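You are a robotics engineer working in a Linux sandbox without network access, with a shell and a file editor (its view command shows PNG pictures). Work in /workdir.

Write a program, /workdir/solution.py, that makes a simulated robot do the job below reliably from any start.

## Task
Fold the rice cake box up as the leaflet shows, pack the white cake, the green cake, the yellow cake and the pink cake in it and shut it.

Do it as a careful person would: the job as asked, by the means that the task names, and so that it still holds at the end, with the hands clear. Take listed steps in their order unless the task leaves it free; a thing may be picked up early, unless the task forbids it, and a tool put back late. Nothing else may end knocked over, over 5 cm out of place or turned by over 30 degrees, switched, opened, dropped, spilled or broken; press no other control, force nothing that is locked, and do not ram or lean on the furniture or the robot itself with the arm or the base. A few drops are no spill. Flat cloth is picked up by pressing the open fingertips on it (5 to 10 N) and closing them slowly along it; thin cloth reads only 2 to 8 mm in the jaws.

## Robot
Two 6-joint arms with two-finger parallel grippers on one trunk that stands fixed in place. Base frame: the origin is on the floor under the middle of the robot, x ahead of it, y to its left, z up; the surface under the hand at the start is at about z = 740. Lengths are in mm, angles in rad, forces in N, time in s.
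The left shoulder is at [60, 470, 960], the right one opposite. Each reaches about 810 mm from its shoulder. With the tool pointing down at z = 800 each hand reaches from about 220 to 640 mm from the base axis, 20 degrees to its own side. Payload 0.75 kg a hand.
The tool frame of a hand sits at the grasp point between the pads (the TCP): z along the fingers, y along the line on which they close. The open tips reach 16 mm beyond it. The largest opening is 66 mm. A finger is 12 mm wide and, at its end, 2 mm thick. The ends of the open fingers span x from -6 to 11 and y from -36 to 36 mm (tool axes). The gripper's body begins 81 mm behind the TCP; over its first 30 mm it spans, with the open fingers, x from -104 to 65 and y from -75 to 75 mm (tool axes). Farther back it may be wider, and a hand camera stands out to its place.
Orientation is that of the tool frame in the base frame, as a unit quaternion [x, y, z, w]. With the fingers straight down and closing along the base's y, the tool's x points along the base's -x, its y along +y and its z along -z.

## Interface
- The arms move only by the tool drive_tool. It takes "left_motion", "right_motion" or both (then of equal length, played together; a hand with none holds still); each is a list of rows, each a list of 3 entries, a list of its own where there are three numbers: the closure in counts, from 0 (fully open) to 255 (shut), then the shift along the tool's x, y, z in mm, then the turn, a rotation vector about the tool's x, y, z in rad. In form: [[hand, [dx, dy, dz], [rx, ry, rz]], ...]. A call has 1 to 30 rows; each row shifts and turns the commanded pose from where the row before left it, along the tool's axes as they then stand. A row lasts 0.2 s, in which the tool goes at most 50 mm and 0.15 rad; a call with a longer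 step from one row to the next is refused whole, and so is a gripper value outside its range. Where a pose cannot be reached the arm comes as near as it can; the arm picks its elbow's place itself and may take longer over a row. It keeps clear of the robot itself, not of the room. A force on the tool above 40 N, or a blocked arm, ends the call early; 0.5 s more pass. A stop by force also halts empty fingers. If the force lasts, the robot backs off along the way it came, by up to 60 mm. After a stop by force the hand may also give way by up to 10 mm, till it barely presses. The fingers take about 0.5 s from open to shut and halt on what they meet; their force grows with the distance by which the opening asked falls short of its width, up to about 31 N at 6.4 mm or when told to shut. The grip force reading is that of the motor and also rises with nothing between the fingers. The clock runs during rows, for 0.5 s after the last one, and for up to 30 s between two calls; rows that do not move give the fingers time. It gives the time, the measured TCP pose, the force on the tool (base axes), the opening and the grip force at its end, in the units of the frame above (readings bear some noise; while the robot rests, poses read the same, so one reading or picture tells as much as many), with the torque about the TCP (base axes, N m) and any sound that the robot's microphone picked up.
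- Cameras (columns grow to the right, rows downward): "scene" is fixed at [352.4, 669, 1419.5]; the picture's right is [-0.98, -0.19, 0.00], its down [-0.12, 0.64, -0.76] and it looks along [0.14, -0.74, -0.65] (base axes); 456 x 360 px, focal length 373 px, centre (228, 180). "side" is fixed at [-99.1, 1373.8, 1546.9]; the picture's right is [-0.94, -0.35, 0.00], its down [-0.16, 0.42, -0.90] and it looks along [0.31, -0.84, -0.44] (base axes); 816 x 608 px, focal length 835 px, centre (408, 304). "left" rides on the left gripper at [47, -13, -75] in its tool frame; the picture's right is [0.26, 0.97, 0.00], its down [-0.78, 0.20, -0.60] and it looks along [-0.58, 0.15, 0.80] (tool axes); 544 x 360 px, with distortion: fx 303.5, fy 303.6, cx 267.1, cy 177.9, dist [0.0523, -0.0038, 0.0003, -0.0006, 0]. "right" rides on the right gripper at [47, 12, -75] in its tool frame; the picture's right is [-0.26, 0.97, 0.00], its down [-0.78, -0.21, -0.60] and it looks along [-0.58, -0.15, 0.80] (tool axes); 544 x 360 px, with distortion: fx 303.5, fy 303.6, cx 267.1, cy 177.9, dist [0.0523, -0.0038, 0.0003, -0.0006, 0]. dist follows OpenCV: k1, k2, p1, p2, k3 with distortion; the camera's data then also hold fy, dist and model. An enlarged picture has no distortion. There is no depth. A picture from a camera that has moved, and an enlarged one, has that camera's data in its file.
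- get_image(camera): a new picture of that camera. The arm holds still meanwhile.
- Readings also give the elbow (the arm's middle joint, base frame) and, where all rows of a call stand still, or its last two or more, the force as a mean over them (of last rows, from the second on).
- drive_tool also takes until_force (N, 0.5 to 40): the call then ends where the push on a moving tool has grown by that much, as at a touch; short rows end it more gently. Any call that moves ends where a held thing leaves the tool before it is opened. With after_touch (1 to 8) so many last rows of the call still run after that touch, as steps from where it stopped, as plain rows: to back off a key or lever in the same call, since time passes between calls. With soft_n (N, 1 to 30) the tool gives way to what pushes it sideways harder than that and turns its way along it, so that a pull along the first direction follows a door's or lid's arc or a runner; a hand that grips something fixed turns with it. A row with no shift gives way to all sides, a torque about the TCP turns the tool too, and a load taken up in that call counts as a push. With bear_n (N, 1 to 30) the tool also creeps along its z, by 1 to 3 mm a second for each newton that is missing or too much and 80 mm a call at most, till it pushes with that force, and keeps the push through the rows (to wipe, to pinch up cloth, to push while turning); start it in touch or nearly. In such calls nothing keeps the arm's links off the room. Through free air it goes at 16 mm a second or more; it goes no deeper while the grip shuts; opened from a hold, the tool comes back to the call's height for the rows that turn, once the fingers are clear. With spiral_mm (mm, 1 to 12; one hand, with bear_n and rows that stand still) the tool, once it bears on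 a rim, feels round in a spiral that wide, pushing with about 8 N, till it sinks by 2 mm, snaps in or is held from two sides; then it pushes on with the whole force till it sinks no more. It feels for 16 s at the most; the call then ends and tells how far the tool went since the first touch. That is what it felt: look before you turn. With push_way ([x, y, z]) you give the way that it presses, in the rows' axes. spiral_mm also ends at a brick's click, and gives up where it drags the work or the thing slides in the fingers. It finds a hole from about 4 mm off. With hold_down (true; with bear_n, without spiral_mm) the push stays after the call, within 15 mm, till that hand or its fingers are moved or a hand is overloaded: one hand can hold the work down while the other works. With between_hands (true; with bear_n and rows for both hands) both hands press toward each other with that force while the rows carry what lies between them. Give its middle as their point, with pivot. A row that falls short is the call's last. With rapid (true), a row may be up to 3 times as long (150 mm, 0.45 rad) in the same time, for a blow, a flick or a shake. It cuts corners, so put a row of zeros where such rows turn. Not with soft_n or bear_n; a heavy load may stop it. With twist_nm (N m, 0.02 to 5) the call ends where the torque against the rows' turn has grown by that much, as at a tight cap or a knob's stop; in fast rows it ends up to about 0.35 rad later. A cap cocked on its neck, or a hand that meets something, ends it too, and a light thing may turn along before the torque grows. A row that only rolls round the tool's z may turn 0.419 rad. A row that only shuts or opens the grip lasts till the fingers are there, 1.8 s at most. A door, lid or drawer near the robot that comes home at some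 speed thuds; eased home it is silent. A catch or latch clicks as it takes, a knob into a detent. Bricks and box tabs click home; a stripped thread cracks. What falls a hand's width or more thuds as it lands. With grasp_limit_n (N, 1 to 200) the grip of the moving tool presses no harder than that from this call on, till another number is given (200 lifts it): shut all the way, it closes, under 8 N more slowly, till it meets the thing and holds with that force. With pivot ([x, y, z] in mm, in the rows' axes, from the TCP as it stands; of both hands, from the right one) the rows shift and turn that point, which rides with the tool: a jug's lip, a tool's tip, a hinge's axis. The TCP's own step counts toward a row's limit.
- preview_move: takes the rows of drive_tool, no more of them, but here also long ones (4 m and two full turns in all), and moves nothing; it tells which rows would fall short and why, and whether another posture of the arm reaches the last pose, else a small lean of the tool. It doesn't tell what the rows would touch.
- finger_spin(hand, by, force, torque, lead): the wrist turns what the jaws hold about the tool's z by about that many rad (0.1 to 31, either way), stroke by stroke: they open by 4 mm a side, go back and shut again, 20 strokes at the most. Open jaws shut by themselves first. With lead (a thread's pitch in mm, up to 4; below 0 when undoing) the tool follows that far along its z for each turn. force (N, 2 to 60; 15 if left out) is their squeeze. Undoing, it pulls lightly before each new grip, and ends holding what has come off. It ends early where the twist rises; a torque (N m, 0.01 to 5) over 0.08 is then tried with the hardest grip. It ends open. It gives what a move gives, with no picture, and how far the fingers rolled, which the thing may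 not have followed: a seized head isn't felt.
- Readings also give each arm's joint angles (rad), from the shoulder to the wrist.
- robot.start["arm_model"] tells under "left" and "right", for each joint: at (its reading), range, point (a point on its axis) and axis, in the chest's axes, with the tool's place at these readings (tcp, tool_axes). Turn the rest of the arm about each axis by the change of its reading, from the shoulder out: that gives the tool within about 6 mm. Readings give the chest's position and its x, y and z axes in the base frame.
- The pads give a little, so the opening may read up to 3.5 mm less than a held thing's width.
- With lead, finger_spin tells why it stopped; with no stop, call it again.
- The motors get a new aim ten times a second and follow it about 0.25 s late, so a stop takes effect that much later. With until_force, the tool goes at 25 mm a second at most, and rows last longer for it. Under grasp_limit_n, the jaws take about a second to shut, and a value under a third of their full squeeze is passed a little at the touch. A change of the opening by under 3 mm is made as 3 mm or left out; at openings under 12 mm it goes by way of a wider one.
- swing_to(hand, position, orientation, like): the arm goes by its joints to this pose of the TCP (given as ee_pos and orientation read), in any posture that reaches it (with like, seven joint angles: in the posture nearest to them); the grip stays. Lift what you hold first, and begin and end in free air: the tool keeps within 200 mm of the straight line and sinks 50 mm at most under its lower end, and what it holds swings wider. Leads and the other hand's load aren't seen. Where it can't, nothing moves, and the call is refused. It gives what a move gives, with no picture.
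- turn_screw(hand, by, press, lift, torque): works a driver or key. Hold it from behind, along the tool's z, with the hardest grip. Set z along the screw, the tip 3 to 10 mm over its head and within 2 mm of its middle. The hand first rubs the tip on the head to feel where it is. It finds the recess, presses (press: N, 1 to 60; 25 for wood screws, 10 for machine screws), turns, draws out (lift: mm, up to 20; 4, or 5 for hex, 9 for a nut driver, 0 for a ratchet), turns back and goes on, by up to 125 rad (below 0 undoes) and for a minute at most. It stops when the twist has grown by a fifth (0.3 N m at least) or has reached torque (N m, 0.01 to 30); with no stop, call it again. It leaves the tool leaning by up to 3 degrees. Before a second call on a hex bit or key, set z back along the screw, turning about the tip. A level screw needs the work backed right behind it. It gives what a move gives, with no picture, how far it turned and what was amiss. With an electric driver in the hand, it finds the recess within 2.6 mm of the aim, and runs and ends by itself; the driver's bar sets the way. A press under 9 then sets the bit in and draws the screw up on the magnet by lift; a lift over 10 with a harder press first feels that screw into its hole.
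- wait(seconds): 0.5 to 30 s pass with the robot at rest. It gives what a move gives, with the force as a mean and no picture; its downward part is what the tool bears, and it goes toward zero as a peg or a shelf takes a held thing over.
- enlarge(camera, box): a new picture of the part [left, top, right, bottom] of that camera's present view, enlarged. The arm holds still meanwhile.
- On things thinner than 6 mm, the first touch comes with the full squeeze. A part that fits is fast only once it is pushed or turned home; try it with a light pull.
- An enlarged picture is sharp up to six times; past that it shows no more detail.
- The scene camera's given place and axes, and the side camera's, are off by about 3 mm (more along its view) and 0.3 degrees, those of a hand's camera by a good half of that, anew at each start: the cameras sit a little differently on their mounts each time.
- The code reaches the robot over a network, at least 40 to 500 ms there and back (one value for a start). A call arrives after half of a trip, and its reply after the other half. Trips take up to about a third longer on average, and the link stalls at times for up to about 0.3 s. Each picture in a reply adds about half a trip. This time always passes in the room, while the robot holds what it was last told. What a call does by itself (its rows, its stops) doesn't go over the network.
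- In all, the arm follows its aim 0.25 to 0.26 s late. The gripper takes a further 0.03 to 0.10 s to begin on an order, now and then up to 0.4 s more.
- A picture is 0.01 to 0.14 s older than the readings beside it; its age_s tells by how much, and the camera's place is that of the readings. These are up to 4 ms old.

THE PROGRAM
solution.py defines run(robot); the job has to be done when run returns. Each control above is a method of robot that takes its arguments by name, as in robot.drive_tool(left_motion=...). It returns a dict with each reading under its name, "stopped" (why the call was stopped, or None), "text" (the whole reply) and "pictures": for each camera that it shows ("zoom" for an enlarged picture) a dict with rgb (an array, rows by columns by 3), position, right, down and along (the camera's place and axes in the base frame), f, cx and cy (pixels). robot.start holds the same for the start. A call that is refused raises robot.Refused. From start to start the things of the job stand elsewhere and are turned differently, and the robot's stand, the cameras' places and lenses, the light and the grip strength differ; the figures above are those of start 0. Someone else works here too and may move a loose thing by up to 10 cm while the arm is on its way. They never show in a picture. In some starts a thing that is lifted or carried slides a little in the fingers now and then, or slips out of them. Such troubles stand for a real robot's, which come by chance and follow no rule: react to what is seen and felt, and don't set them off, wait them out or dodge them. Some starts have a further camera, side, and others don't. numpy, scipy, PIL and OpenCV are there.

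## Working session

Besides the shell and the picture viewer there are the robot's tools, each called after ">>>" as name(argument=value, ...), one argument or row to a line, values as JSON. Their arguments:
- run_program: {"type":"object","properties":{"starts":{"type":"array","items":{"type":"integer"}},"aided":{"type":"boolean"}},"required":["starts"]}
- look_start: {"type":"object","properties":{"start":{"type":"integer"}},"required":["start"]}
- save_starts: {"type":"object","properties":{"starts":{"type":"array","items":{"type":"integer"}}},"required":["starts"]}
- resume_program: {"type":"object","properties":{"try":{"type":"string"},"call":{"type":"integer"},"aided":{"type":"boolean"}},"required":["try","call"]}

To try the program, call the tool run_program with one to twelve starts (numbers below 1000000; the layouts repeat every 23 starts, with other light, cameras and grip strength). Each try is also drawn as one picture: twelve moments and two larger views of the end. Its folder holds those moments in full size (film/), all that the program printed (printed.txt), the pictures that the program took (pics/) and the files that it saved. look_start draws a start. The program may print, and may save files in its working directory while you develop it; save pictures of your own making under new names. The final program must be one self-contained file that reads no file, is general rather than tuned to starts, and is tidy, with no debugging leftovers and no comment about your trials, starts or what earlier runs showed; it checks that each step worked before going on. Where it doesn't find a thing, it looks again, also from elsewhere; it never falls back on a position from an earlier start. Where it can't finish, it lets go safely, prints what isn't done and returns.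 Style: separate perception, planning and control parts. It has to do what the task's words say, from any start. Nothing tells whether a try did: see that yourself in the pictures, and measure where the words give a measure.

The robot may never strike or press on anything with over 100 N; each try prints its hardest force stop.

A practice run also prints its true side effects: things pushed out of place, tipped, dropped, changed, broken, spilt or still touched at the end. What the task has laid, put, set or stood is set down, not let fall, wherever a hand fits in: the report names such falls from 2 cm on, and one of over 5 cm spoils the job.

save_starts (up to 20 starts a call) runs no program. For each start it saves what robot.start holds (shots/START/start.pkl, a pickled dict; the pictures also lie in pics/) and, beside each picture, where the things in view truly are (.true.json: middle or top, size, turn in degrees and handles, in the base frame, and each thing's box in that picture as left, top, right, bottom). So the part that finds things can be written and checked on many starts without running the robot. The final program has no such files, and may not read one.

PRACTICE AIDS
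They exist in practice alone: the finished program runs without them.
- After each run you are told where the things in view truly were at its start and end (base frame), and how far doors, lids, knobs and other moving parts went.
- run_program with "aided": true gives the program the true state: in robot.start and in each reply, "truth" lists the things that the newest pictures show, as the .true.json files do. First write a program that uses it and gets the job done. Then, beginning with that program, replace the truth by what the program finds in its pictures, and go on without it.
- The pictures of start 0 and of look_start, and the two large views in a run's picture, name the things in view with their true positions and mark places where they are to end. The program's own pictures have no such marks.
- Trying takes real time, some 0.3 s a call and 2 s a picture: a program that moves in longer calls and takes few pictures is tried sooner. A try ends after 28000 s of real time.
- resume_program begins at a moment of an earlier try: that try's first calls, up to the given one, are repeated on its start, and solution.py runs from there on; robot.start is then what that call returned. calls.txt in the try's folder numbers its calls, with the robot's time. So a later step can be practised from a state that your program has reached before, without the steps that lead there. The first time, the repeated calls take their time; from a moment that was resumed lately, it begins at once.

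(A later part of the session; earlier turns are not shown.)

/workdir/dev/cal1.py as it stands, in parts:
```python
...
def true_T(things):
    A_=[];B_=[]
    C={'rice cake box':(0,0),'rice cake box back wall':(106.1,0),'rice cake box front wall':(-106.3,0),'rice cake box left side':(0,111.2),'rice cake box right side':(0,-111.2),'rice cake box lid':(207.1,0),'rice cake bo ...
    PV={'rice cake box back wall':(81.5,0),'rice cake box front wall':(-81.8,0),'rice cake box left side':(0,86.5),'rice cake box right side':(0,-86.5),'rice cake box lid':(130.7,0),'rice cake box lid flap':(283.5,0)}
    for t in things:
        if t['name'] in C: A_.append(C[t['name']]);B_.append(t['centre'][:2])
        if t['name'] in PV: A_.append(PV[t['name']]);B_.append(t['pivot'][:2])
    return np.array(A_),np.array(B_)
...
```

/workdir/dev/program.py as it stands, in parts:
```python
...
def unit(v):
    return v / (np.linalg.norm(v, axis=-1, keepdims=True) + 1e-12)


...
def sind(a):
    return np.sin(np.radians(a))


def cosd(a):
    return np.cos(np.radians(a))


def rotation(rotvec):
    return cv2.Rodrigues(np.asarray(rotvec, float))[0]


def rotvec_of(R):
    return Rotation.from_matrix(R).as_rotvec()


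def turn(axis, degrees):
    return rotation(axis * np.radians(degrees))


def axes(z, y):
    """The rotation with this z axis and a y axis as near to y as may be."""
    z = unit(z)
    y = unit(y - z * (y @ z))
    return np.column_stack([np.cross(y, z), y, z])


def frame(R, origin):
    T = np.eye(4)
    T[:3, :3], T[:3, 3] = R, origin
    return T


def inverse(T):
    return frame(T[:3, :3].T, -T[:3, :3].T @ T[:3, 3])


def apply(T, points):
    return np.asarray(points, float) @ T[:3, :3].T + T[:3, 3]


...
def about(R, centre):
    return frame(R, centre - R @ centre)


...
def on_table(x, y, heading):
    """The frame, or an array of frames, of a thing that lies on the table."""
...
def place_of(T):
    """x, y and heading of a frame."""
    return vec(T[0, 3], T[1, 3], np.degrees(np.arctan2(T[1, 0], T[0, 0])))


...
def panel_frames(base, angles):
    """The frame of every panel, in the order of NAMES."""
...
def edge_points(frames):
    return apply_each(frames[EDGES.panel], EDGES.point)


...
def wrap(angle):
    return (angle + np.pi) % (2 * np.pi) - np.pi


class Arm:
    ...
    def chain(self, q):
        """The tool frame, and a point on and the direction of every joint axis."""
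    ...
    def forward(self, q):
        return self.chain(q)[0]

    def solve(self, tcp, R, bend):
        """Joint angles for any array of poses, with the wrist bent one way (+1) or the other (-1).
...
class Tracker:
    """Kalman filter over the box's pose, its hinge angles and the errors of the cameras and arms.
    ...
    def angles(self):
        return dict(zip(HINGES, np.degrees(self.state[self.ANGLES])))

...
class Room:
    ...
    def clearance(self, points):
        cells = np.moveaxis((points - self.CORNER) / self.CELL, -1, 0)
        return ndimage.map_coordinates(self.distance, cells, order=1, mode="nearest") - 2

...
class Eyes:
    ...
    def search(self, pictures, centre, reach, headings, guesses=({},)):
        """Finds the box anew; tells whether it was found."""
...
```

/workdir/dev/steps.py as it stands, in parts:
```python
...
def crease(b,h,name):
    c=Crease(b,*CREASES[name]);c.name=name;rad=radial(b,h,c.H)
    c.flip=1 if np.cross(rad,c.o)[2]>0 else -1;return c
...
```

View /tmp/m.png

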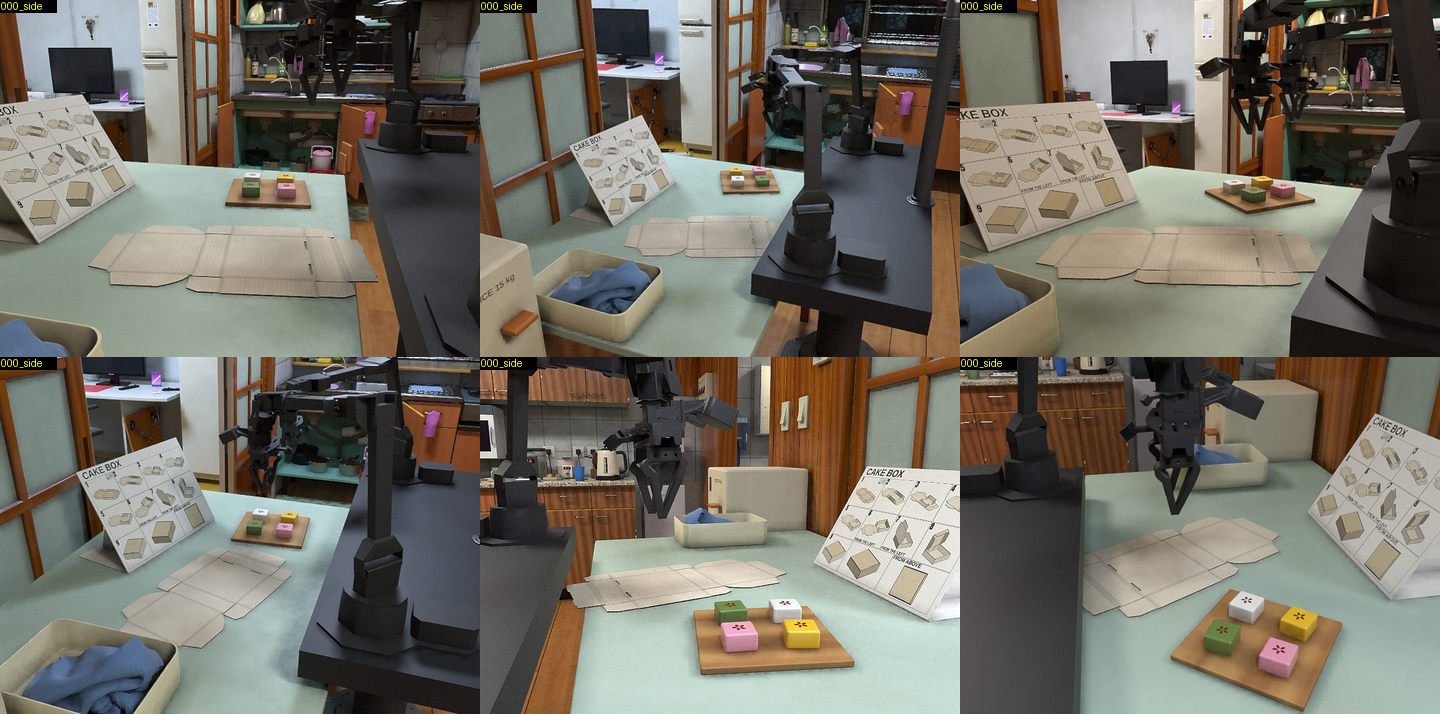

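```bash
cd /workdir; cat > src/p3_planning.py <<'E'


# ======================================================================================
# Planning: the ways to work the box, in its own frame
# ======================================================================================

Aim = namedtuple("Aim", "tip R gap load", defaults=(OPEN, np.zeros(6)))
Aim.__doc__ = "The middle between the fingertips, the tool's axes, the opening asked and the wrench to exert."


def pressing(force, at=np.zeros(3)):
    """The wrench of a downward force that acts this far from the middle between the fingertips."""
    return np.r_[-force * UP, np.cross(at, -force * UP)]


def carried(aim, T):
    R = T[:3, :3]
    return Aim(apply(T, aim.tip), R @ aim.R, aim.gap, np.r_[R @ aim.load[:3], R @ aim.load[3:]])


def shifted(aim, shift):
    return aim._replace(tip=aim.tip + shift)


def backed(aim, distance):
    return shifted(aim, -distance * aim.R[:, 2])


def flipped(R, flip):
    return R * vec(flip, flip, 1)


def aim_of(tool):
    return Aim(apply(tool, TIP), tool[:3, :3])


def tool_of(aim, flip=1):
    return frame(flipped(aim.R, flip), aim.tip - aim.R @ TIP)


def ray(angle):
    """A direction in the u-z plane, counted from the front upwards."""
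    return vec(-cosd(angle), sind(angle))


class Crease:
    def __init__(self, u, v, out, width):
        self.hinge, self.out, self.width = vec(u, v, CARD / 2), out, width

    def ray(self, angle):
        return cosd(angle) * self.out + sind(angle) * UP

    def tool(self, lean):
        return axes(-self.ray(90 + lean), self.ray(lean))

    def pinch(self, angle, radius, gap):
        return Aim(self.hinge + radius * self.ray(angle), self.tool(angle - 90), gap)

    def way_in(self, angle):
        """Over the standing panel, close to its edge, and round it."""
        return [self.pinch(angle, radius, 42.0) for radius in (82, 59, 26)]


FRONT_WALL = Crease(-78.3, 10, -U, 49.3)


class Way:
    """One way of doing a task. keys holds some aims of each hand that it uses, from its approach on."""

    flips = (1, -1)
    keys = {}


class Straddle(Way):
    """One finger stands on the card beside a crease while the other raises the panel by its edge."""

    CREASES = {
        "left side": Crease(0, 86.5, V, 49.3), "right side": Crease(0, -86.5, -V, 49.3),
        "left wing": Crease(221, 82, V, 41.6), "right wing": Crease(221, -82, -V, 41.6),
        "flap": Crease(283.5, 0, U, 40.8),
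    }
    SPLAY = 4.5

    @classmethod
    def ways(cls, name, angles):
        return [cls(hand, cls.CREASES[name], angles[name]) for hand in HANDS]

    def __init__(self, hand, crease, angle):
        self.crease, self.angle, self.flat = crease, angle, angle < 9
        width = crease.width
        self.depth = min(16, 60 - width) if self.flat else min(width + 2, 61 - width * cosd(angle))
        self.span = self.depth + width * cosd(angle)
        self.edge = max(width * sind(angle), 4)
        self.level = -3.1 if angle < 30 else 0.0
        self.keys = {hand: [self.over(max(62, self.edge + 28))]
                     + [self.aim(lean, span, OPEN) for lean, span in ((-4, 66), (12, 58), (25, 45), (38, 30))]}

    def aim(self, lean, span, gap, press=0.0, share=1.0):
        """The hand leaning about its standing finger, which takes the press as far as share says."""
        half = span / 2 * self.crease.ray(lean)
        stand = self.crease.hinge - self.depth * self.crease.out + CARD / 2 * UP
        return Aim(stand + half, self.crease.tool(lean), gap, pressing(press, -(0.4 if lean < 0 else share) * half))

    def over(self, height):
        wide = np.clip(self.depth - 10, 0, 10) * self.crease.out
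        return shifted(self.aim(self.level, OPEN, OPEN), height * UP + wide)

    def limit(self, lean):
        """The fold at which the panel's edge meets the standing finger."""
        face = lean + self.SPLAY
        sine = (self.depth * cosd(face) - CARD / 2 * sind(face) - 1.2) / self.crease.width
        return 90 + face + np.degrees(np.arcsin(np.clip(sine, -1, 1)))

    def gap_at(self, fold, lean):
        return (self.depth * sind(fold) + CARD / 2 * (1 + cosd(fold))) / sind(fold - lean)

    def fold_at(self, gap, lean):
        out, up = gap * cosd(lean) - self.depth, CARD / 2 + gap * sind(lean)
        by_tip = np.degrees(np.arctan2(up, out) + np.arcsin(min(1, CARD / 2 / np.hypot(out, up))))
        if by_tip > 90 + lean + self.SPLAY:
            return min(by_tip, self.limit(lean))
        cosine = (gap - self.depth * cosd(lean)) / self.crease.width
        return lean + self.SPLAY + np.degrees(np.arccos(np.clip(cosine, -1, 1)))


def spring_back(fold):
    """Where a panel comes to rest after this fold."""
    return max(0.0, 0.61 * (fold - 17))


class EarRoll(Way):
    """The hand pinches an ear from above and rolls it round its crease."""

    @classmethod
    def ways(cls, name, angles):
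        return [cls(hand, name, angles) for hand in HANDS]

    def __init__(self, hand, name, angles):
        ear, side = PANELS[name], 1 if name.startswith("left") else -1
        wall = panel_frames(np.eye(4), angles)[NAMES.index(ear.parent)]
        self.hinge = apply(wall, ear.pivot + side * 116.5 * V)
        self.up, self.out, self.inward = side * wall[:3, 1], np.sign(ear.pivot[0]) * wall[:3, 0], wall[:3, 2]
        self.angle = angles[name]
        self.keys = {hand: [self.aim(self.angle, 36.0, 48)] + [self.aim(a) for a in np.linspace(self.angle, 165, 5)]}

    def aim(self, angle, gap=0.0, height=0.0):
        along, across = (cosd(a) * self.out + sind(a) * self.inward for a in (angle, angle + 90))
        return Aim(self.hinge + 45 * along + height * self.up, axes(-self.up, across), gap)


class FrontRoll(Way):
    """The left hand holds the box by its left wall while the right rolls the front wall up and over."""

    flips = (1,)
    WALL = Crease(10, 86.5, V, 49.3)
    FOOT, TOP, INNER = vec(-81.8, 1.5), vec(-81.8, 50.5), vec(-74.7, 50.5)

    @classmethod
    def ways(cls, angles):
        return [cls(angles["left side"])]

    def __init__(self, wall_angle):
        self.way_in = self.WALL.way_in(wall_angle)
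        self.over = self.lifter((-198, 70))
        self.keys = {"left": self.way_in + [self.hold(0), self.hold(8)],
                     "right": [self.over, self.lifter((-190, 9)), self.raising(49), *self.curling()[3::4],
                               self.entering()[0], self.entering()[4], self.clamp(0), backed(self.clamp(-2), 70)]}

    def hold(self, tilt):
        """The left hand's aim with the front of the box raised by this angle."""
        return carried(self.WALL.pinch(90, 26, 0.0), about(turn(V, tilt), vec(81.5, 0, 0)))

    @staticmethod
    def jaws(point, lean, gap, finger, pitch, v):
        """The right hand with the tip of its front (-1) or back (+1) finger at this point of the u-z plane."""
        across = vec(cosd(lean), 0, sind(lean))
        along = vec(sind(lean), 0, -cosd(lean)) * cosd(pitch) + V * sind(pitch)
        tip = vec(point[0], v, point[1] + 5.5 * sind(pitch))
        return Aim(tip - finger * gap / 2 * across, axes(along, -across), gap)

    def lifter(self, point, lean=10.0, gap=OPEN):
        return self.jaws(point, lean, gap, -1, 17, -42)

    def tucker(self, point, lean, gap, press=0.0):
        return self.jaws(point + vec(3, 0), lean, gap, 1, 21, -45)._replace(load=pressing(press))

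    def raising(self, angle):
        """The edge of the three front panels rides on the front finger."""
        lean, gap = np.interp(angle, (31, 61), (10, 24)), np.interp(angle, (37, 61), (OPEN, 46))
        edge = self.FOOT + 105 * ray(angle) + CARD / 2 * ray(angle - 90)
        return self.lifter(edge - (30 - angle / 25) * ray(85.5 - lean), lean, gap)

    def curling(self):
        """The front finger goes round the three creases, one after the other."""
        points = [self.FOOT + 78 * ray(a) for a in (70, 78, 86, 94)]
        points += [self.TOP + r * ray(a) for a, r in ((120, 31), (135, 33), (150, 36), (165, 39))]
        points += [self.INNER + r * ray(a) for a, r in ((180, 34), (195, 35), (205, 36))]
        return [self.lifter(point, 24, 46.0) for point in points]

    def leaving(self):
        points = (-42, 52), (-50, 68), (-75, 80), (-110, 76), (-145, 72), (-150, 115)
        return [self.lifter(point, 24, 46.0) for point in points]

    def entering(self):
        """The back finger pushes the curled panels over and comes to lie on the inner wall."""
        stages = (((-145, 118), 22, 50), ((-145, 72), 22, 50), ((-110, 74), 23, 56), ((-82, 77), 25, 60),
                  ((-58, 75), 25, 60), ((-44, 64), 25, 62))
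        return [self.tucker(*stage) for stage in stages] + [self.tucking(180, 22, 0, slack=7)]

    def tucking(self, angle, lean, press, slack=2):
        """The back finger on the inner wall at this angle, the front finger just outside the front wall."""
        point = self.INNER + 39 * ray(angle) + CARD / 2 * ray(angle - 90)
        return self.tucker(point, lean, (point[0] + 83.3 + slack) / cosd(lean), press)

    def clamp(self, lean, press=0.0):
        return self.tucker((-70, 15), lean, 13.0, press)._replace(gap=0.0)


class TipBack(Way):
    """A hand takes the front wall and tips the empty box onto its back, which creases the back wall."""

    @classmethod
    def ways(cls, angles):
        return [cls(hand) for hand in HANDS]

    def __init__(self, hand):
        self.way_in = FRONT_WALL.way_in(90)
        self.keys = {hand: self.way_in + [self.aim(angle) for angle in (25, 50, 75, 97)]}

    def aim(self, angle, press=0.0):
        tipped = about(turn(V, max(angle - 92, 0)), vec(130.7, 0, 0)) @ about(turn(V, min(angle, 92)), vec(81.5, 0, 1.5))
        return carried(FRONT_WALL.pinch(90, 26, 0.0), tipped)._replace(load=pressing(press))


class Slide(Way):
    """A hand moves the box along a route: by its front wall once that is locked, else by pressing its base."""

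    def __init__(self, hand, locked, moves):
        on_base = Aim(vec(10, 0, CARD), axes(-UP, V))
        self.way_in = FRONT_WALL.way_in(90) if locked else [shifted(on_base, height * UP) for height in (80, 12, 0)]
        self.keys = {hand: self.way_in + [carried(self.way_in[-1], move) for move in moves]
                     + [carried(self.way_in[0], moves[-1])]}


GRIP_HEIGHT = 13.0
SLOTS = {"white": (36, 33.5), "green": (-21, 33.5), "yellow": (36, -33.5), "pink": (-21, -33.5)}


def cake_grip(centre, yaw, pitch):
    """Open jaws round a cake whose underside has this middle, leaning forward by pitch."""
    ahead = vec(cosd(yaw), sind(yaw), 0)
    return Aim(centre + GRIP_HEIGHT * UP, axes(ahead * sind(pitch) - UP * cosd(pitch), np.cross(UP, ahead)))


class Pick(Way):
    """The right hand takes a cake by two opposite faces; the aims are in the cake's frame."""

    def __init__(self, yaw, pitch):
        self.pitch, self.grip = pitch, cake_grip(np.zeros(3), yaw, pitch)
        self.keys = {"right": [backed(self.grip, 70), self.grip, shifted(self.grip, 50 * UP)]}


class Place(Way):
    """The right hand sets cakes into their slots."""

    PITCHES = 20, 27, 34, 41

    @classmethod
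    def ways(cls, names, angles):
        return [cls(names, pitch) for pitch in cls.PITCHES[:3]]

    def __init__(self, names, pitch):
        self.pitch = pitch
        self.keys = {"right": [self.aim(name, height) for name in names for height in (66, 0)]}

    def aim(self, name, height, gap=0.0):
        return cake_grip(vec(*SLOTS[name], CARD + height), 0, self.pitch)._replace(gap=gap)


class Closing(Way):
    """The left hand folds the lid forward from behind; the right stops the box, then tucks the flap in."""

    flips = (1,)
    PITCH = 50.0

    @classmethod
    def ways(cls, angles):
        return [cls(angles["back"], angles["lid"])]

    def __init__(self, back, lid):
        self.back, self.lid = back, lid
        start = self.corner(back, lid)
        self.over, self.behind = self.pusher(start + vec(40, 90)), self.pusher(start + vec(28, 0))
        self.keys = {
            "left": [self.over, self.behind, self.raising()[-2], self.on_lid(70, 22, 44), self.on_lid(90, 84, 50),
                     self.away()[-1]],
            "right": [self.tucker(point) for point in ((-110, 100), (-87, 36), (-80, 125), (-50, 55), (-120, 150))],
        }

    @staticmethod
    def lid_point(back, lid, radius, off=CARD / 2):
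        """The point of the lid's outer face at this distance from its crease, in the u-z plane."""
        turned = 180 - back - lid
        return vec(81.5, CARD / 2) + 49.2 * ray(180 - back) + radius * ray(turned) + off * ray(turned + 90)

    def flap_point(self, lid, flap, radius):
        turned = 90 - lid - flap
        return self.lid_point(90, lid, 152.8, 0) + radius * ray(turned) + CARD / 2 * ray(turned + 90)

    def corner(self, back, lid=0.0):
        """Where the upper finger's tip is while the finger's back bears the lid's far crease."""
        return self.lid_point(back, lid, 152.8) - 28 * ray(180 - self.PITCH - 24)

    def pusher(self, point, press=0.0):
        """The open left hand with the tip of its upper finger at this point of the u-z plane."""
        across = vec(-sind(self.PITCH), 0, cosd(self.PITCH))
        along = vec(-cosd(self.PITCH), 0, -sind(self.PITCH)) * cosd(25) - V * sind(25)
        return Aim(vec(point[0], 0, point[1]) - OPEN / 2 * across, axes(along, -across), OPEN, pressing(press))

    @staticmethod
    def tucker(point, press=0.0):
        return Aim(vec(point[0], 0, point[1]), axes(vec(cosd(30), 0, -sind(30)), V), OPEN, pressing(press))

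    def on_lid(self, back, lid, radius, press=0.0):
        return self.pusher(self.lid_point(back, lid, radius), press)

    def raising(self):
        stages = np.linspace((self.back, self.lid), (75, 0), 5)
        return [self.pusher(self.corner(*stage)) for stage in stages] + [self.on_lid(68, 22, 120)]

    def away(self):
        return [self.pusher(self.lid_point(90, 84, 50) + shift) for shift in ((25, 25), (100, 120))]


# ======================================================================================
# Planning: postures, room to work in, and free moves
# ======================================================================================

Posture = namedtuple("Posture", "flip bend")
Plan = namedtuple("Plan", "margin index way postures")
TYPICAL = {**dict.fromkeys(HINGES, 0.0), "left side": 80, "right side": 80, "left wing": 60, "right wing": 60,
           "flap": 25, "back": 30}
FINGERTIP_BALLS = np.array([(0, y, 12, 4) for y in (-34, 0, 34)], float)
CAKE_BALLS = np.array([(x, y, 14, 16) for x in (-12, 12) for y in (-12, 12)], float)


def viewpoint(mount, eye, target):
    """The aim at which a hand's camera is at eye and looks at target."""
    along = unit(target - eye)
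    right = unit(np.cross(along, UP))
    return aim_of(frame(np.column_stack([right, np.cross(along, right), along]), eye) @ inverse(mount))


def ball_centres(tcp, R, balls):
    return tcp[..., None, :] + balls[:, :3] @ np.swapaxes(R, -1, -2)


class Planner:
    """Judges aims by their margin: the least of the reach, joint travel and clearance to spare."""

    ENOUGH, COMFORT, AMPLE = 7.0, 14.0, 22.0
    GRID = vec(14, 14, 6)

    def __init__(self, tracker, room):
        self.tracker, self.room = tracker, room

    def reach(self, hand, aims, frames, posture):
        """The margin of these aims in each of the frames, and the joint angles in degrees."""
        arm, R = self.tracker.arms[hand], frames[:, None, :3, :3]
        tools = np.array([tool_of(aim, posture.flip) for aim in aims])
        tcp, R = (R @ tools[:, :3, 3:])[..., 0] + frames[:, None, :3, 3], R @ tools[:, :3, :3]
        q, spare, forearm = arm.solve(tcp, R, posture.bend)
        q = np.degrees(np.unwrap(wrap(q - self.tracker.state[Tracker.OFFSET[hand]]), axis=1))
        low, high = np.degrees(arm.limits.T)
        travel = (np.minimum(q - low, high - q) - vec(4, 2, 4, 6, 5, 6)) * vec(2, 3, 2, 2, 2, 2)
        margin = np.minimum.reduce([travel.min(axis=2), 2 * (spare - 3), 2 * (np.abs(q[..., 4]) - 11)]).min(axis=1)
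        near = margin > -10
        balls = ball_centres(tcp[near], R[near], HAND_BALLS)
        clear = self.room.clearance(balls) - HAND_BALLS[:, 3]
        clear[..., 4:] = np.minimum(clear[..., 4:], balls[..., 4:, 2] - TABLE - HAND_BALLS[4:, 3])
        clear = np.minimum(clear.min(axis=2), self.room.clearance(forearm[near]) - 40).min(axis=1, initial=self.AMPLE)
        margin[near] = np.minimum(margin[near], clear)
        return margin, q

    def apart(self, way, frames):
        """How far the two wrists are from crossing each other."""
        if len(way.keys) < 2:
            return np.full(len(frames), self.AMPLE)
        left, right = (np.array([backed(aim, 216).tip for aim in way.keys[hand]]) @ frames[:, 1, :3].T for hand in HANDS)
        return left.min(axis=0) - right.max(axis=0) - 30

    def margins(self, ways, frames):
        """The margin of the best way in each of the frames."""
        def best(way, hand, part):
            return np.max([self.reach(hand, way.keys[hand], part, Posture(flip, bend))[0]
                           for flip in way.flips for bend in (1, -1)], axis=0)

        return np.concatenate([
            np.max([np.min([best(way, hand, part) for hand in way.keys] + [self.apart(way, part)], axis=0)
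                    for way in ways], axis=0)
            for part in np.array_split(frames, len(frames) // 2000 + 1)])

    def choose(self, ways, T):
        """The best of the ways in this frame, with a posture for each of its hands."""
        plans = []
        for index, way in enumerate(ways):
            margin, strain, postures = self.apart(way, T[None])[0], 0.0, {}
            for hand, aims in way.keys.items():
                options = []
                for posture in itertools.starmap(Posture, itertools.product(way.flips, (1, -1))):
                    spare, q = self.reach(hand, aims, T[None], posture)
                    cost = np.abs(q[0]).mean(axis=0) @ vec(0, 0, 0, 0.02, 0, 0.01) + 4 * (posture.bend < 0)
                    options.append((spare[0] - cost, spare[0], cost, posture))
                _, spare, cost, postures[hand] = max(options)
                margin, strain = min(margin, spare), strain + cost
            plans.append((margin - strain, Plan(margin, index, way, postures)))
        return max(plans, key=lambda plan: plan[0])[1]

    def free_places(self):
        """A grid of places round the present one, and the steps that it takes to slide the box to each."""
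        here = place_of(self.tracker.box)
        places = here + self.GRID * (np.moveaxis(np.indices((47, 47, 51)), 0, -1) - (23, 23, 25))
        outline = edge_points(panel_frames(np.eye(4), self.tracker.angles))[::4]
        shoulders = np.array([arm.shoulder[:2] for arm in self.tracker.arms.values()])
        stretch = np.linalg.norm(places[..., None, :2] - shoulders, axis=-1).min(axis=-1)
        balance = places[..., 0] + np.minimum(0, 80 * cosd(places[..., 2]))
        start = 23, 23, 25
        free = (stretch <= max(560, stretch[start])) & (balance >= min(250, balance[start]))
        clear = np.zeros(free.shape)
        for k in range(free.shape[2]):
            frames = on_table(*places[:, :, k][free[:, :, k]].T)
            points = outline @ np.swapaxes(frames[:, :3, :3], 1, 2) + frames[:, None, :3, 3]
            clear[:, :, k][free[:, :, k]] = self.room.clearance(points).min(axis=1)
        free &= clear >= min(12, clear[start] - 1)
        steps, front = np.full(free.shape, np.inf), np.zeros(free.shape, bool)
        front[start] = True
        for count in itertools.count():
            steps[front] = count
            front = ndimage.maximum_filter(front, 3) & free & np.isinf(steps)
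            if not front.any():
                return places, steps

    def route(self, agenda):
        """Places to slide the box through, to where the first task and as many as may be of the next can be done."""
        places, steps = self.free_places()
        cells = np.argwhere(np.isfinite(steps))
        score = -0.7 * steps[tuple(cells.T)]
        for count, ways in enumerate(agenda):
            margin = self.margins(ways, on_table(*places[tuple(cells.T)].T))
            good = margin >= (self.COMFORT if count else min(self.COMFORT, margin.max() - 2))
            if not good.any():
                break
            cells, score = cells[good], (score + margin * 0.8 ** count)[good]
        goal, start = cells[score.argmax()], np.argwhere(steps == 0)[0]
        path, length = [goal], int(steps[tuple(goal)])
        for count in range(length - 1, -1, -1):
            options = np.argwhere(steps == count)
            options = options[np.abs(options - path[-1]).max(axis=1) <= 1]
            path.append(options[np.linalg.norm(options - start - (goal - start) * count / length, axis=1).argmin()])
        route = places[tuple(np.array(path[::-1]).T)]
        route[1:-1] = (route[:-2] + route[1:-1] + route[2:]) / 3
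        return route

    def passage(self, hand, start, goal, laden):
        """Tool frames from one set of joint readings to another, raised over whatever lies between."""
        count = int(np.abs(goal - start).max() / 0.08) + 2
        tools = np.array([self.tracker.tool(hand, q) for q in np.linspace(start, goal, count)])
        balls = np.vstack([HAND_BALLS, CAKE_BALLS if laden else FINGERTIP_BALLS])
        lifts = np.arange(0, 200, 6.0)
        points = ball_centres(tools[:, :3, 3], tools[:, :3, :3], balls) + lifts[:, None, None, None] * UP
        box = cKDTree(face_points(self.tracker.frames)).query(points, distance_upper_bound=60)[0]
        clear = (np.minimum.reduce([box, self.room.clearance(points), points[..., 2] - TABLE]) - balls[:, 3]).min(axis=2)
        blocked = clear < np.minimum(12, clear.max(axis=0) - 1)
        raised = tools.copy()
        raised[:, 2, 3] += ndimage.maximum_filter1d(((lifts + 6)[:, None] * blocked).max(axis=0), 3)
        return [*raised, tools[-1]]

    def tour(self, hand, mount, start, count):
        """High views of the blank from postures that differ as much as may be."""
        arm, side, views = self.tracker.arms[hand], 1 if hand == "left" else -1, []
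        for u, azimuth, elevation, distance in itertools.product((-80, 50, 180), range(-60, 61, 30), (42, 60, 78), (290, 370)):
            target = apply(self.tracker.box, u * U)
            ahead = turn(UP, azimuth) @ unit((target - arm.shoulder) * vec(1, 1, 0))
            aim = viewpoint(mount, target + distance * (sind(elevation) * UP - cosd(elevation) * ahead), target)
            margin, q = self.reach(hand, [aim], np.eye(4)[None], Posture(1, 1))
            x, y, z = aim.tip
            if margin[0] > self.COMFORT and z > TABLE + 150 and x < 480 and side * (y - 90) > -90 and y < 430:
                views.append((np.radians(q[0, 0]), aim))
        postures, chosen = [start], []
        while views and len(chosen) < count:
            novelty = [min(np.linalg.norm((q - seen) * vec(2, 2, 2, 1, 1, 0.6)) for seen in postures) for q, _ in views]
            q, aim = views.pop(int(np.argmax(novelty)))
            postures.append(q)
            chosen.append(aim)
        return chosen
E
cat > src/p4_control.py <<'E'


# ======================================================================================
# Control
# ======================================================================================

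STIFFNESS = vec(43, 265, 227, 10, 37, 10) * 1000
FRICTION = vec(5, 11, 10, 4, 3, 6) / 1000
FULL_SQUEEZE = 200
Servo = namedtuple("Servo", "q lead command gap load")


class Stopped(Exception):
    """A move that ended early."""


class Link:
    """The robot's controls and its latest readings."""

    def __init__(self, robot):
        self.robot, self.reading, self.clicks = robot, robot.start, 0

    def call(self, name, **arguments):
        reply = getattr(self.robot, name)(**arguments)
        if "left_ee_pos" in reply:
            self.reading = reply
        self.clicks += sum(line.count("click") for line in reply["text"].splitlines() if line.startswith("heard"))
        return reply

    def joints(self, hand):
        return np.array(self.reading[hand + "_joint angles"])[JOINTS]

    def pose(self, hand):
        return frame(Rotation.from_quat(self.reading[hand + "_orientation"]).as_matrix(), self.reading[hand + "_ee_pos"])


def capped(v, length):
    return v * min(1, length / (np.linalg.norm(v) + 1e-9))


def between(a, b, share):
    R = a.R @ rotation(rotvec_of(a.R.T @ b.R) * share)
    return Aim(a.tip + (b.tip - a.tip) * share, R, a.gap + (b.gap - a.gap) * share, a.load + (b.load - a.load) * share)


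class Hand:
    """One arm. Its aims are given in the frame of its work and hold for where the tool truly is.

    The joints are soft, so the command leads the aim by the joints' friction, their sag, and as
    much as they yield under the load that the aim asks for.
    """

    def __init__(self, name, link, tracker):
        self.name, self.link, self.tracker, self.arm = name, link, tracker, tracker.arms[name]
        self.frame, self.flip, self.sag = np.eye(4), 1, np.zeros(6)
        self.servo = self.at_rest(OPEN)

    def at_rest(self, gap):
        """The servo after a stop, when the measured pose has become the commanded one."""
        return Servo(self.link.joints(self.name), np.zeros(6), self.link.pose(self.name), gap, np.zeros(6))

    @property
    def gap(self):
        return self.link.reading[self.name + "_finger_gap"]

    @property
    def squeeze(self):
        return self.link.reading[self.name + "_grip_force"]

    @property
    def force(self):
        return np.array(self.link.reading[self.name + "_wrist_force"])

    @property
    def tool(self):
        return self.tracker.tool(self.name, self.link.joints(self.name))

    def in_work(self, tool, gap, load=np.zeros(6)):
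        return carried(Aim(apply(tool, TIP), flipped(tool[:3, :3], self.flip), gap, load), inverse(self.frame))

    @property
    def aim(self):
        return self.in_work(self.tracker.tool(self.name, self.servo.q), self.servo.gap, self.servo.load)

    def readings(self, aim, bend=None):
        tool = self.frame @ tool_of(aim, self.flip)
        return self.tracker.readings(self.name, tool, bend or (1 if self.servo.q[4] >= 0 else -1))

    def rows_for(self, a, b, step, spin, ramp):
        """How many rows it takes from one aim to the next."""
        joints = np.abs(self.readings(b) - self.readings(a)).max()
        return int(np.ceil(max(np.linalg.norm(b.tip - a.tip) / step, np.linalg.norm(rotvec_of(a.R.T @ b.R)) / spin,
                               np.linalg.norm((b.load - a.load)[:3]) / ramp, min(8, joints / 0.22), 1) - 1e-3))

    def row(self, servo, aim, steady):
        """The row that takes the servo on to this aim, and the servo after it."""
        q, load = self.readings(aim), carried(aim, self.frame).load
        lead = servo.lead if steady else np.clip(servo.lead + 3 * (q - servo.q), -FRICTION, FRICTION)
        tool, points, directions = self.arm.chain(q + self.tracker.state[Tracker.OFFSET[self.name]])
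        torque = np.cross(directions, apply(tool, TIP) - points) @ load[:3] + directions @ load[3:]
        move = inverse(servo.command) @ self.arm.forward(q + lead - self.sag + torque / STIFFNESS)
        shift, spin = capped(move[:3, 3], 49.5), capped(rotvec_of(move[:3, :3]), 0.149)
        closure = int(round(np.clip(255 * (1 - aim.gap / OPEN), 0, 255)))
        return ([closure, shift.tolist(), spin.tolist()],
                Servo(q, lead, servo.command @ frame(rotation(spin), shift), aim.gap, load))

    def go(self, *aims, **options):
        drive({self: aims}, **options)

    def ask(self, gap):
        """Makes the next move ask for this opening from its first row on."""
        self.servo = self.servo._replace(gap=gap)

    def grip(self, gap, rows=3, **options):
        self.ask(gap)
        self.go(self.aim, hold=rows - 1, **options)

    def pinch(self, way_in):
        """Comes down round a standing panel and takes it."""
        self.go(way_in[-2], learn=0.8)
        self.go(way_in[-1], step=15, learn=0.6)
        self.grip(0.0, grasp_limit_n=FULL_SQUEEZE)

    def release(self, gap=40.0, distance=60.0):
        """Stops pressing, lets go, and draws the fingers back along themselves."""
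        self.servo = self.servo._replace(load=np.zeros(6))
        self.grip(max(gap, self.servo.gap), 2, grasp_limit_n=FULL_SQUEEZE)
        self.go(backed(self.aim, distance), learn=0.6)

    def swing(self, aim, bend):
        q = self.readings(aim, bend)
        tool = self.arm.forward(q)
        self.link.call("swing_to", hand=self.name, position=tool[:3, 3].tolist(), like=np.insert(q, 2, 0).tolist(),
                       orientation=Rotation.from_matrix(tool[:3, :3]).as_quat().tolist())
        self.servo = self.at_rest(self.servo.gap)


def subdivide(paths, step, spin, ramp):
    """The paths in rows of equal count, no row going or turning or pressing on by more than is given."""
    rows, last = {hand: [] for hand in paths}, {hand: hand.aim for hand in paths}
    for aims in zip(*paths.values()):
        aims = dict(zip(paths, aims))
        count = max(hand.rows_for(last[hand], aim, step, spin, ramp) for hand, aim in aims.items())
        for hand, aim in aims.items():
            rows[hand] += [between(last[hand], aim, (i + 1) / count) for i in range(count)]
        last = aims
    return rows


def drive(paths, step=30.0, spin=0.12, ramp=2.5, hold=0, learn=0.0, steady=False, laden=False, **options):
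    """Takes one hand or both through their aims; raises Stopped where they are kept from it.

    learn is the share of the joints' final error that counts as sag from then on. The card leaving
    the fingers ends the move only if it is laden.
    """
    pending = {hand: aims + aims[-1:] * hold for hand, aims in subdivide(paths, step, spin, ramp).items()}
    link = next(iter(paths)).link
    while all(pending.values()):
        motions = {}
        for hand, aims in pending.items():
            rows = motions[hand.name + "_motion"] = []
            for aim in aims[:30]:
                row, hand.servo = hand.row(hand.servo, aim, steady)
                rows.append(row)
        done, stop = len(rows), link.call("drive_tool", **motions, **options)["stopped"]
        if stop:
            for hand in paths:
                hand.servo = hand.at_rest(hand.servo.gap if "held thing left" in stop else min(hand.gap, hand.servo.gap))
            row = re.search(r"row (\d+)", stop)
            if laden or "held thing left" not in stop or not row:
                raise Stopped(stop)
            done = max(int(row.group(1)) - 1, 1)
        pending = {hand: aims[done:] for hand, aims in pending.items()}
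    for hand in paths:
        hand.sag = np.clip(hand.sag + learn * (link.joints(hand.name) - hand.servo.q), -0.08, 0.08)


class Stroke:
    """Plays a Straddle. The squeeze is kept up by asking for a narrower opening at every push."""

    NARROWER = 3.3

    def __init__(self, hand, way):
        self.hand, self.way, self.lean, self.ask = hand, way, way.level, OPEN
        self.press = 23.0 if way.angle < 45 else 16.0

    def seat(self):
        hand, way = self.hand, self.way
        seated = way.aim(way.level, OPEN, OPEN)
        hand.go(way.over(way.edge + 10), learn=0.8)
        hand.go(way.over(max(way.edge - 12, 8)), shifted(seated, 8 * UP), step=15, learn=0.8)
        hand.go(seated, way.aim(way.level, OPEN, OPEN, self.press), step=4, ramp=5)

    def push(self, lean, span, ask, squeeze, press=None, share=1.0, wait=1, **options):
        self.lean, self.ask = lean, ask
        self.hand.ask(ask)
        aim = self.way.aim(lean, span, ask, press or self.press, share)
        self.hand.go(*[self.hand.aim] * wait, aim, spin=0.149, ramp=12, grasp_limit_n=squeeze, **options)

    def pry(self):
        """Lifts the edge of a panel that lies on the table; gives the fold reached."""
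        hand, span, untouched = self.hand, self.way.span, self.way.angle < 2.5
        squeeze, self.ask = 11 if untouched else 7, span - 5
        for count, lean in enumerate((-4, -3, -2.2, -1.5) if untouched else (-3.1, -2, -1)):
            self.push(lean, span + 1, self.ask - self.NARROWER, squeeze, wait=0, hold=2 if count else 4, steady=untouched)
            if hand.gap < span + 1.5:
                break
        for count, lean in enumerate((12, 22, 30, 38)):
            gap, press = hand.gap, np.interp(lean, (15, 36), (self.press, 18))
            self.push(lean, gap - 0.7, self.ask - self.NARROWER, 7 if count else squeeze, press, wait=2 if count else 0)
            if hand.squeeze < 1.5 and hand.gap < gap - 3.5:
                return 20.0
        return 50.0

    def fold(self, target):
        """Folds a raised panel over towards the standing finger; gives the fold reached."""
        hand, way = self.hand, self.way
        most = next((lean for lean in range(26, 38) if way.limit(lean) >= target + 6), 38)
        goal = way.gap_at(min(target, way.limit(most)), most)
        self.push(way.level, way.span - (3 if way.angle > 40 else 0), way.span - 7, 7, wait=0, hold=3)
        first, stalls = hand.gap, 0
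        for _ in range(14):
            gap = hand.gap
            slack, ask = gap - self.ask < 2.5, max(goal - 1.5, min(self.ask - self.NARROWER, gap - 9))
            self.press += np.clip(22 - hand.force[2], -6, 0)
            self.push(min(most, self.lean + 9), ask if slack else gap - 2, ask, 7 if gap > first - 16 else 13)
            stalls = stalls + 1 if self.lean >= most and gap - hand.gap < 1.5 else 0
            if self.lean >= most and (hand.gap < goal + 0.5 or stalls >= 2):
                break
        if way.depth > 36 and 115 < way.fold_at(hand.gap, self.lean) < target - 6:
            self.bear_down(target)
        return way.fold_at(hand.gap, self.lean)

    def bear_down(self, target):
        """Rolls the load from the standing finger over to the one that lies on the panel."""
        hand, way = self.hand, self.way
        for lean, share in zip(np.linspace(self.lean, 20, 4)[1:], (0.2, -0.5, -1.0)):
            self.push(lean, hand.gap - 1, max(way.gap_at(target, 20) - 2, hand.gap - 7), 13, 22.0, share, hold=1)

    def leave(self):
        hand, way, gap = self.hand, self.way, self.hand.gap
        path = [shifted(way.aim(self.lean, gap, gap + 4), 3 * UP)]
        for k in np.linspace(0, 1, 6)[1:]:
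            opening = gap + 4 + (OPEN - 4 - gap) * min(1, 1.2 * k)
            path.append(shifted(way.aim(self.lean * (1 - k), gap + (OPEN - gap) * k, opening), 5 * UP))
        hand.ask(gap)
        hand.go(*path, way.over(way.crease.width + 24), spin=0.149, ramp=20, grasp_limit_n=FULL_SQUEEZE)
E
```

```text
(no output)
```

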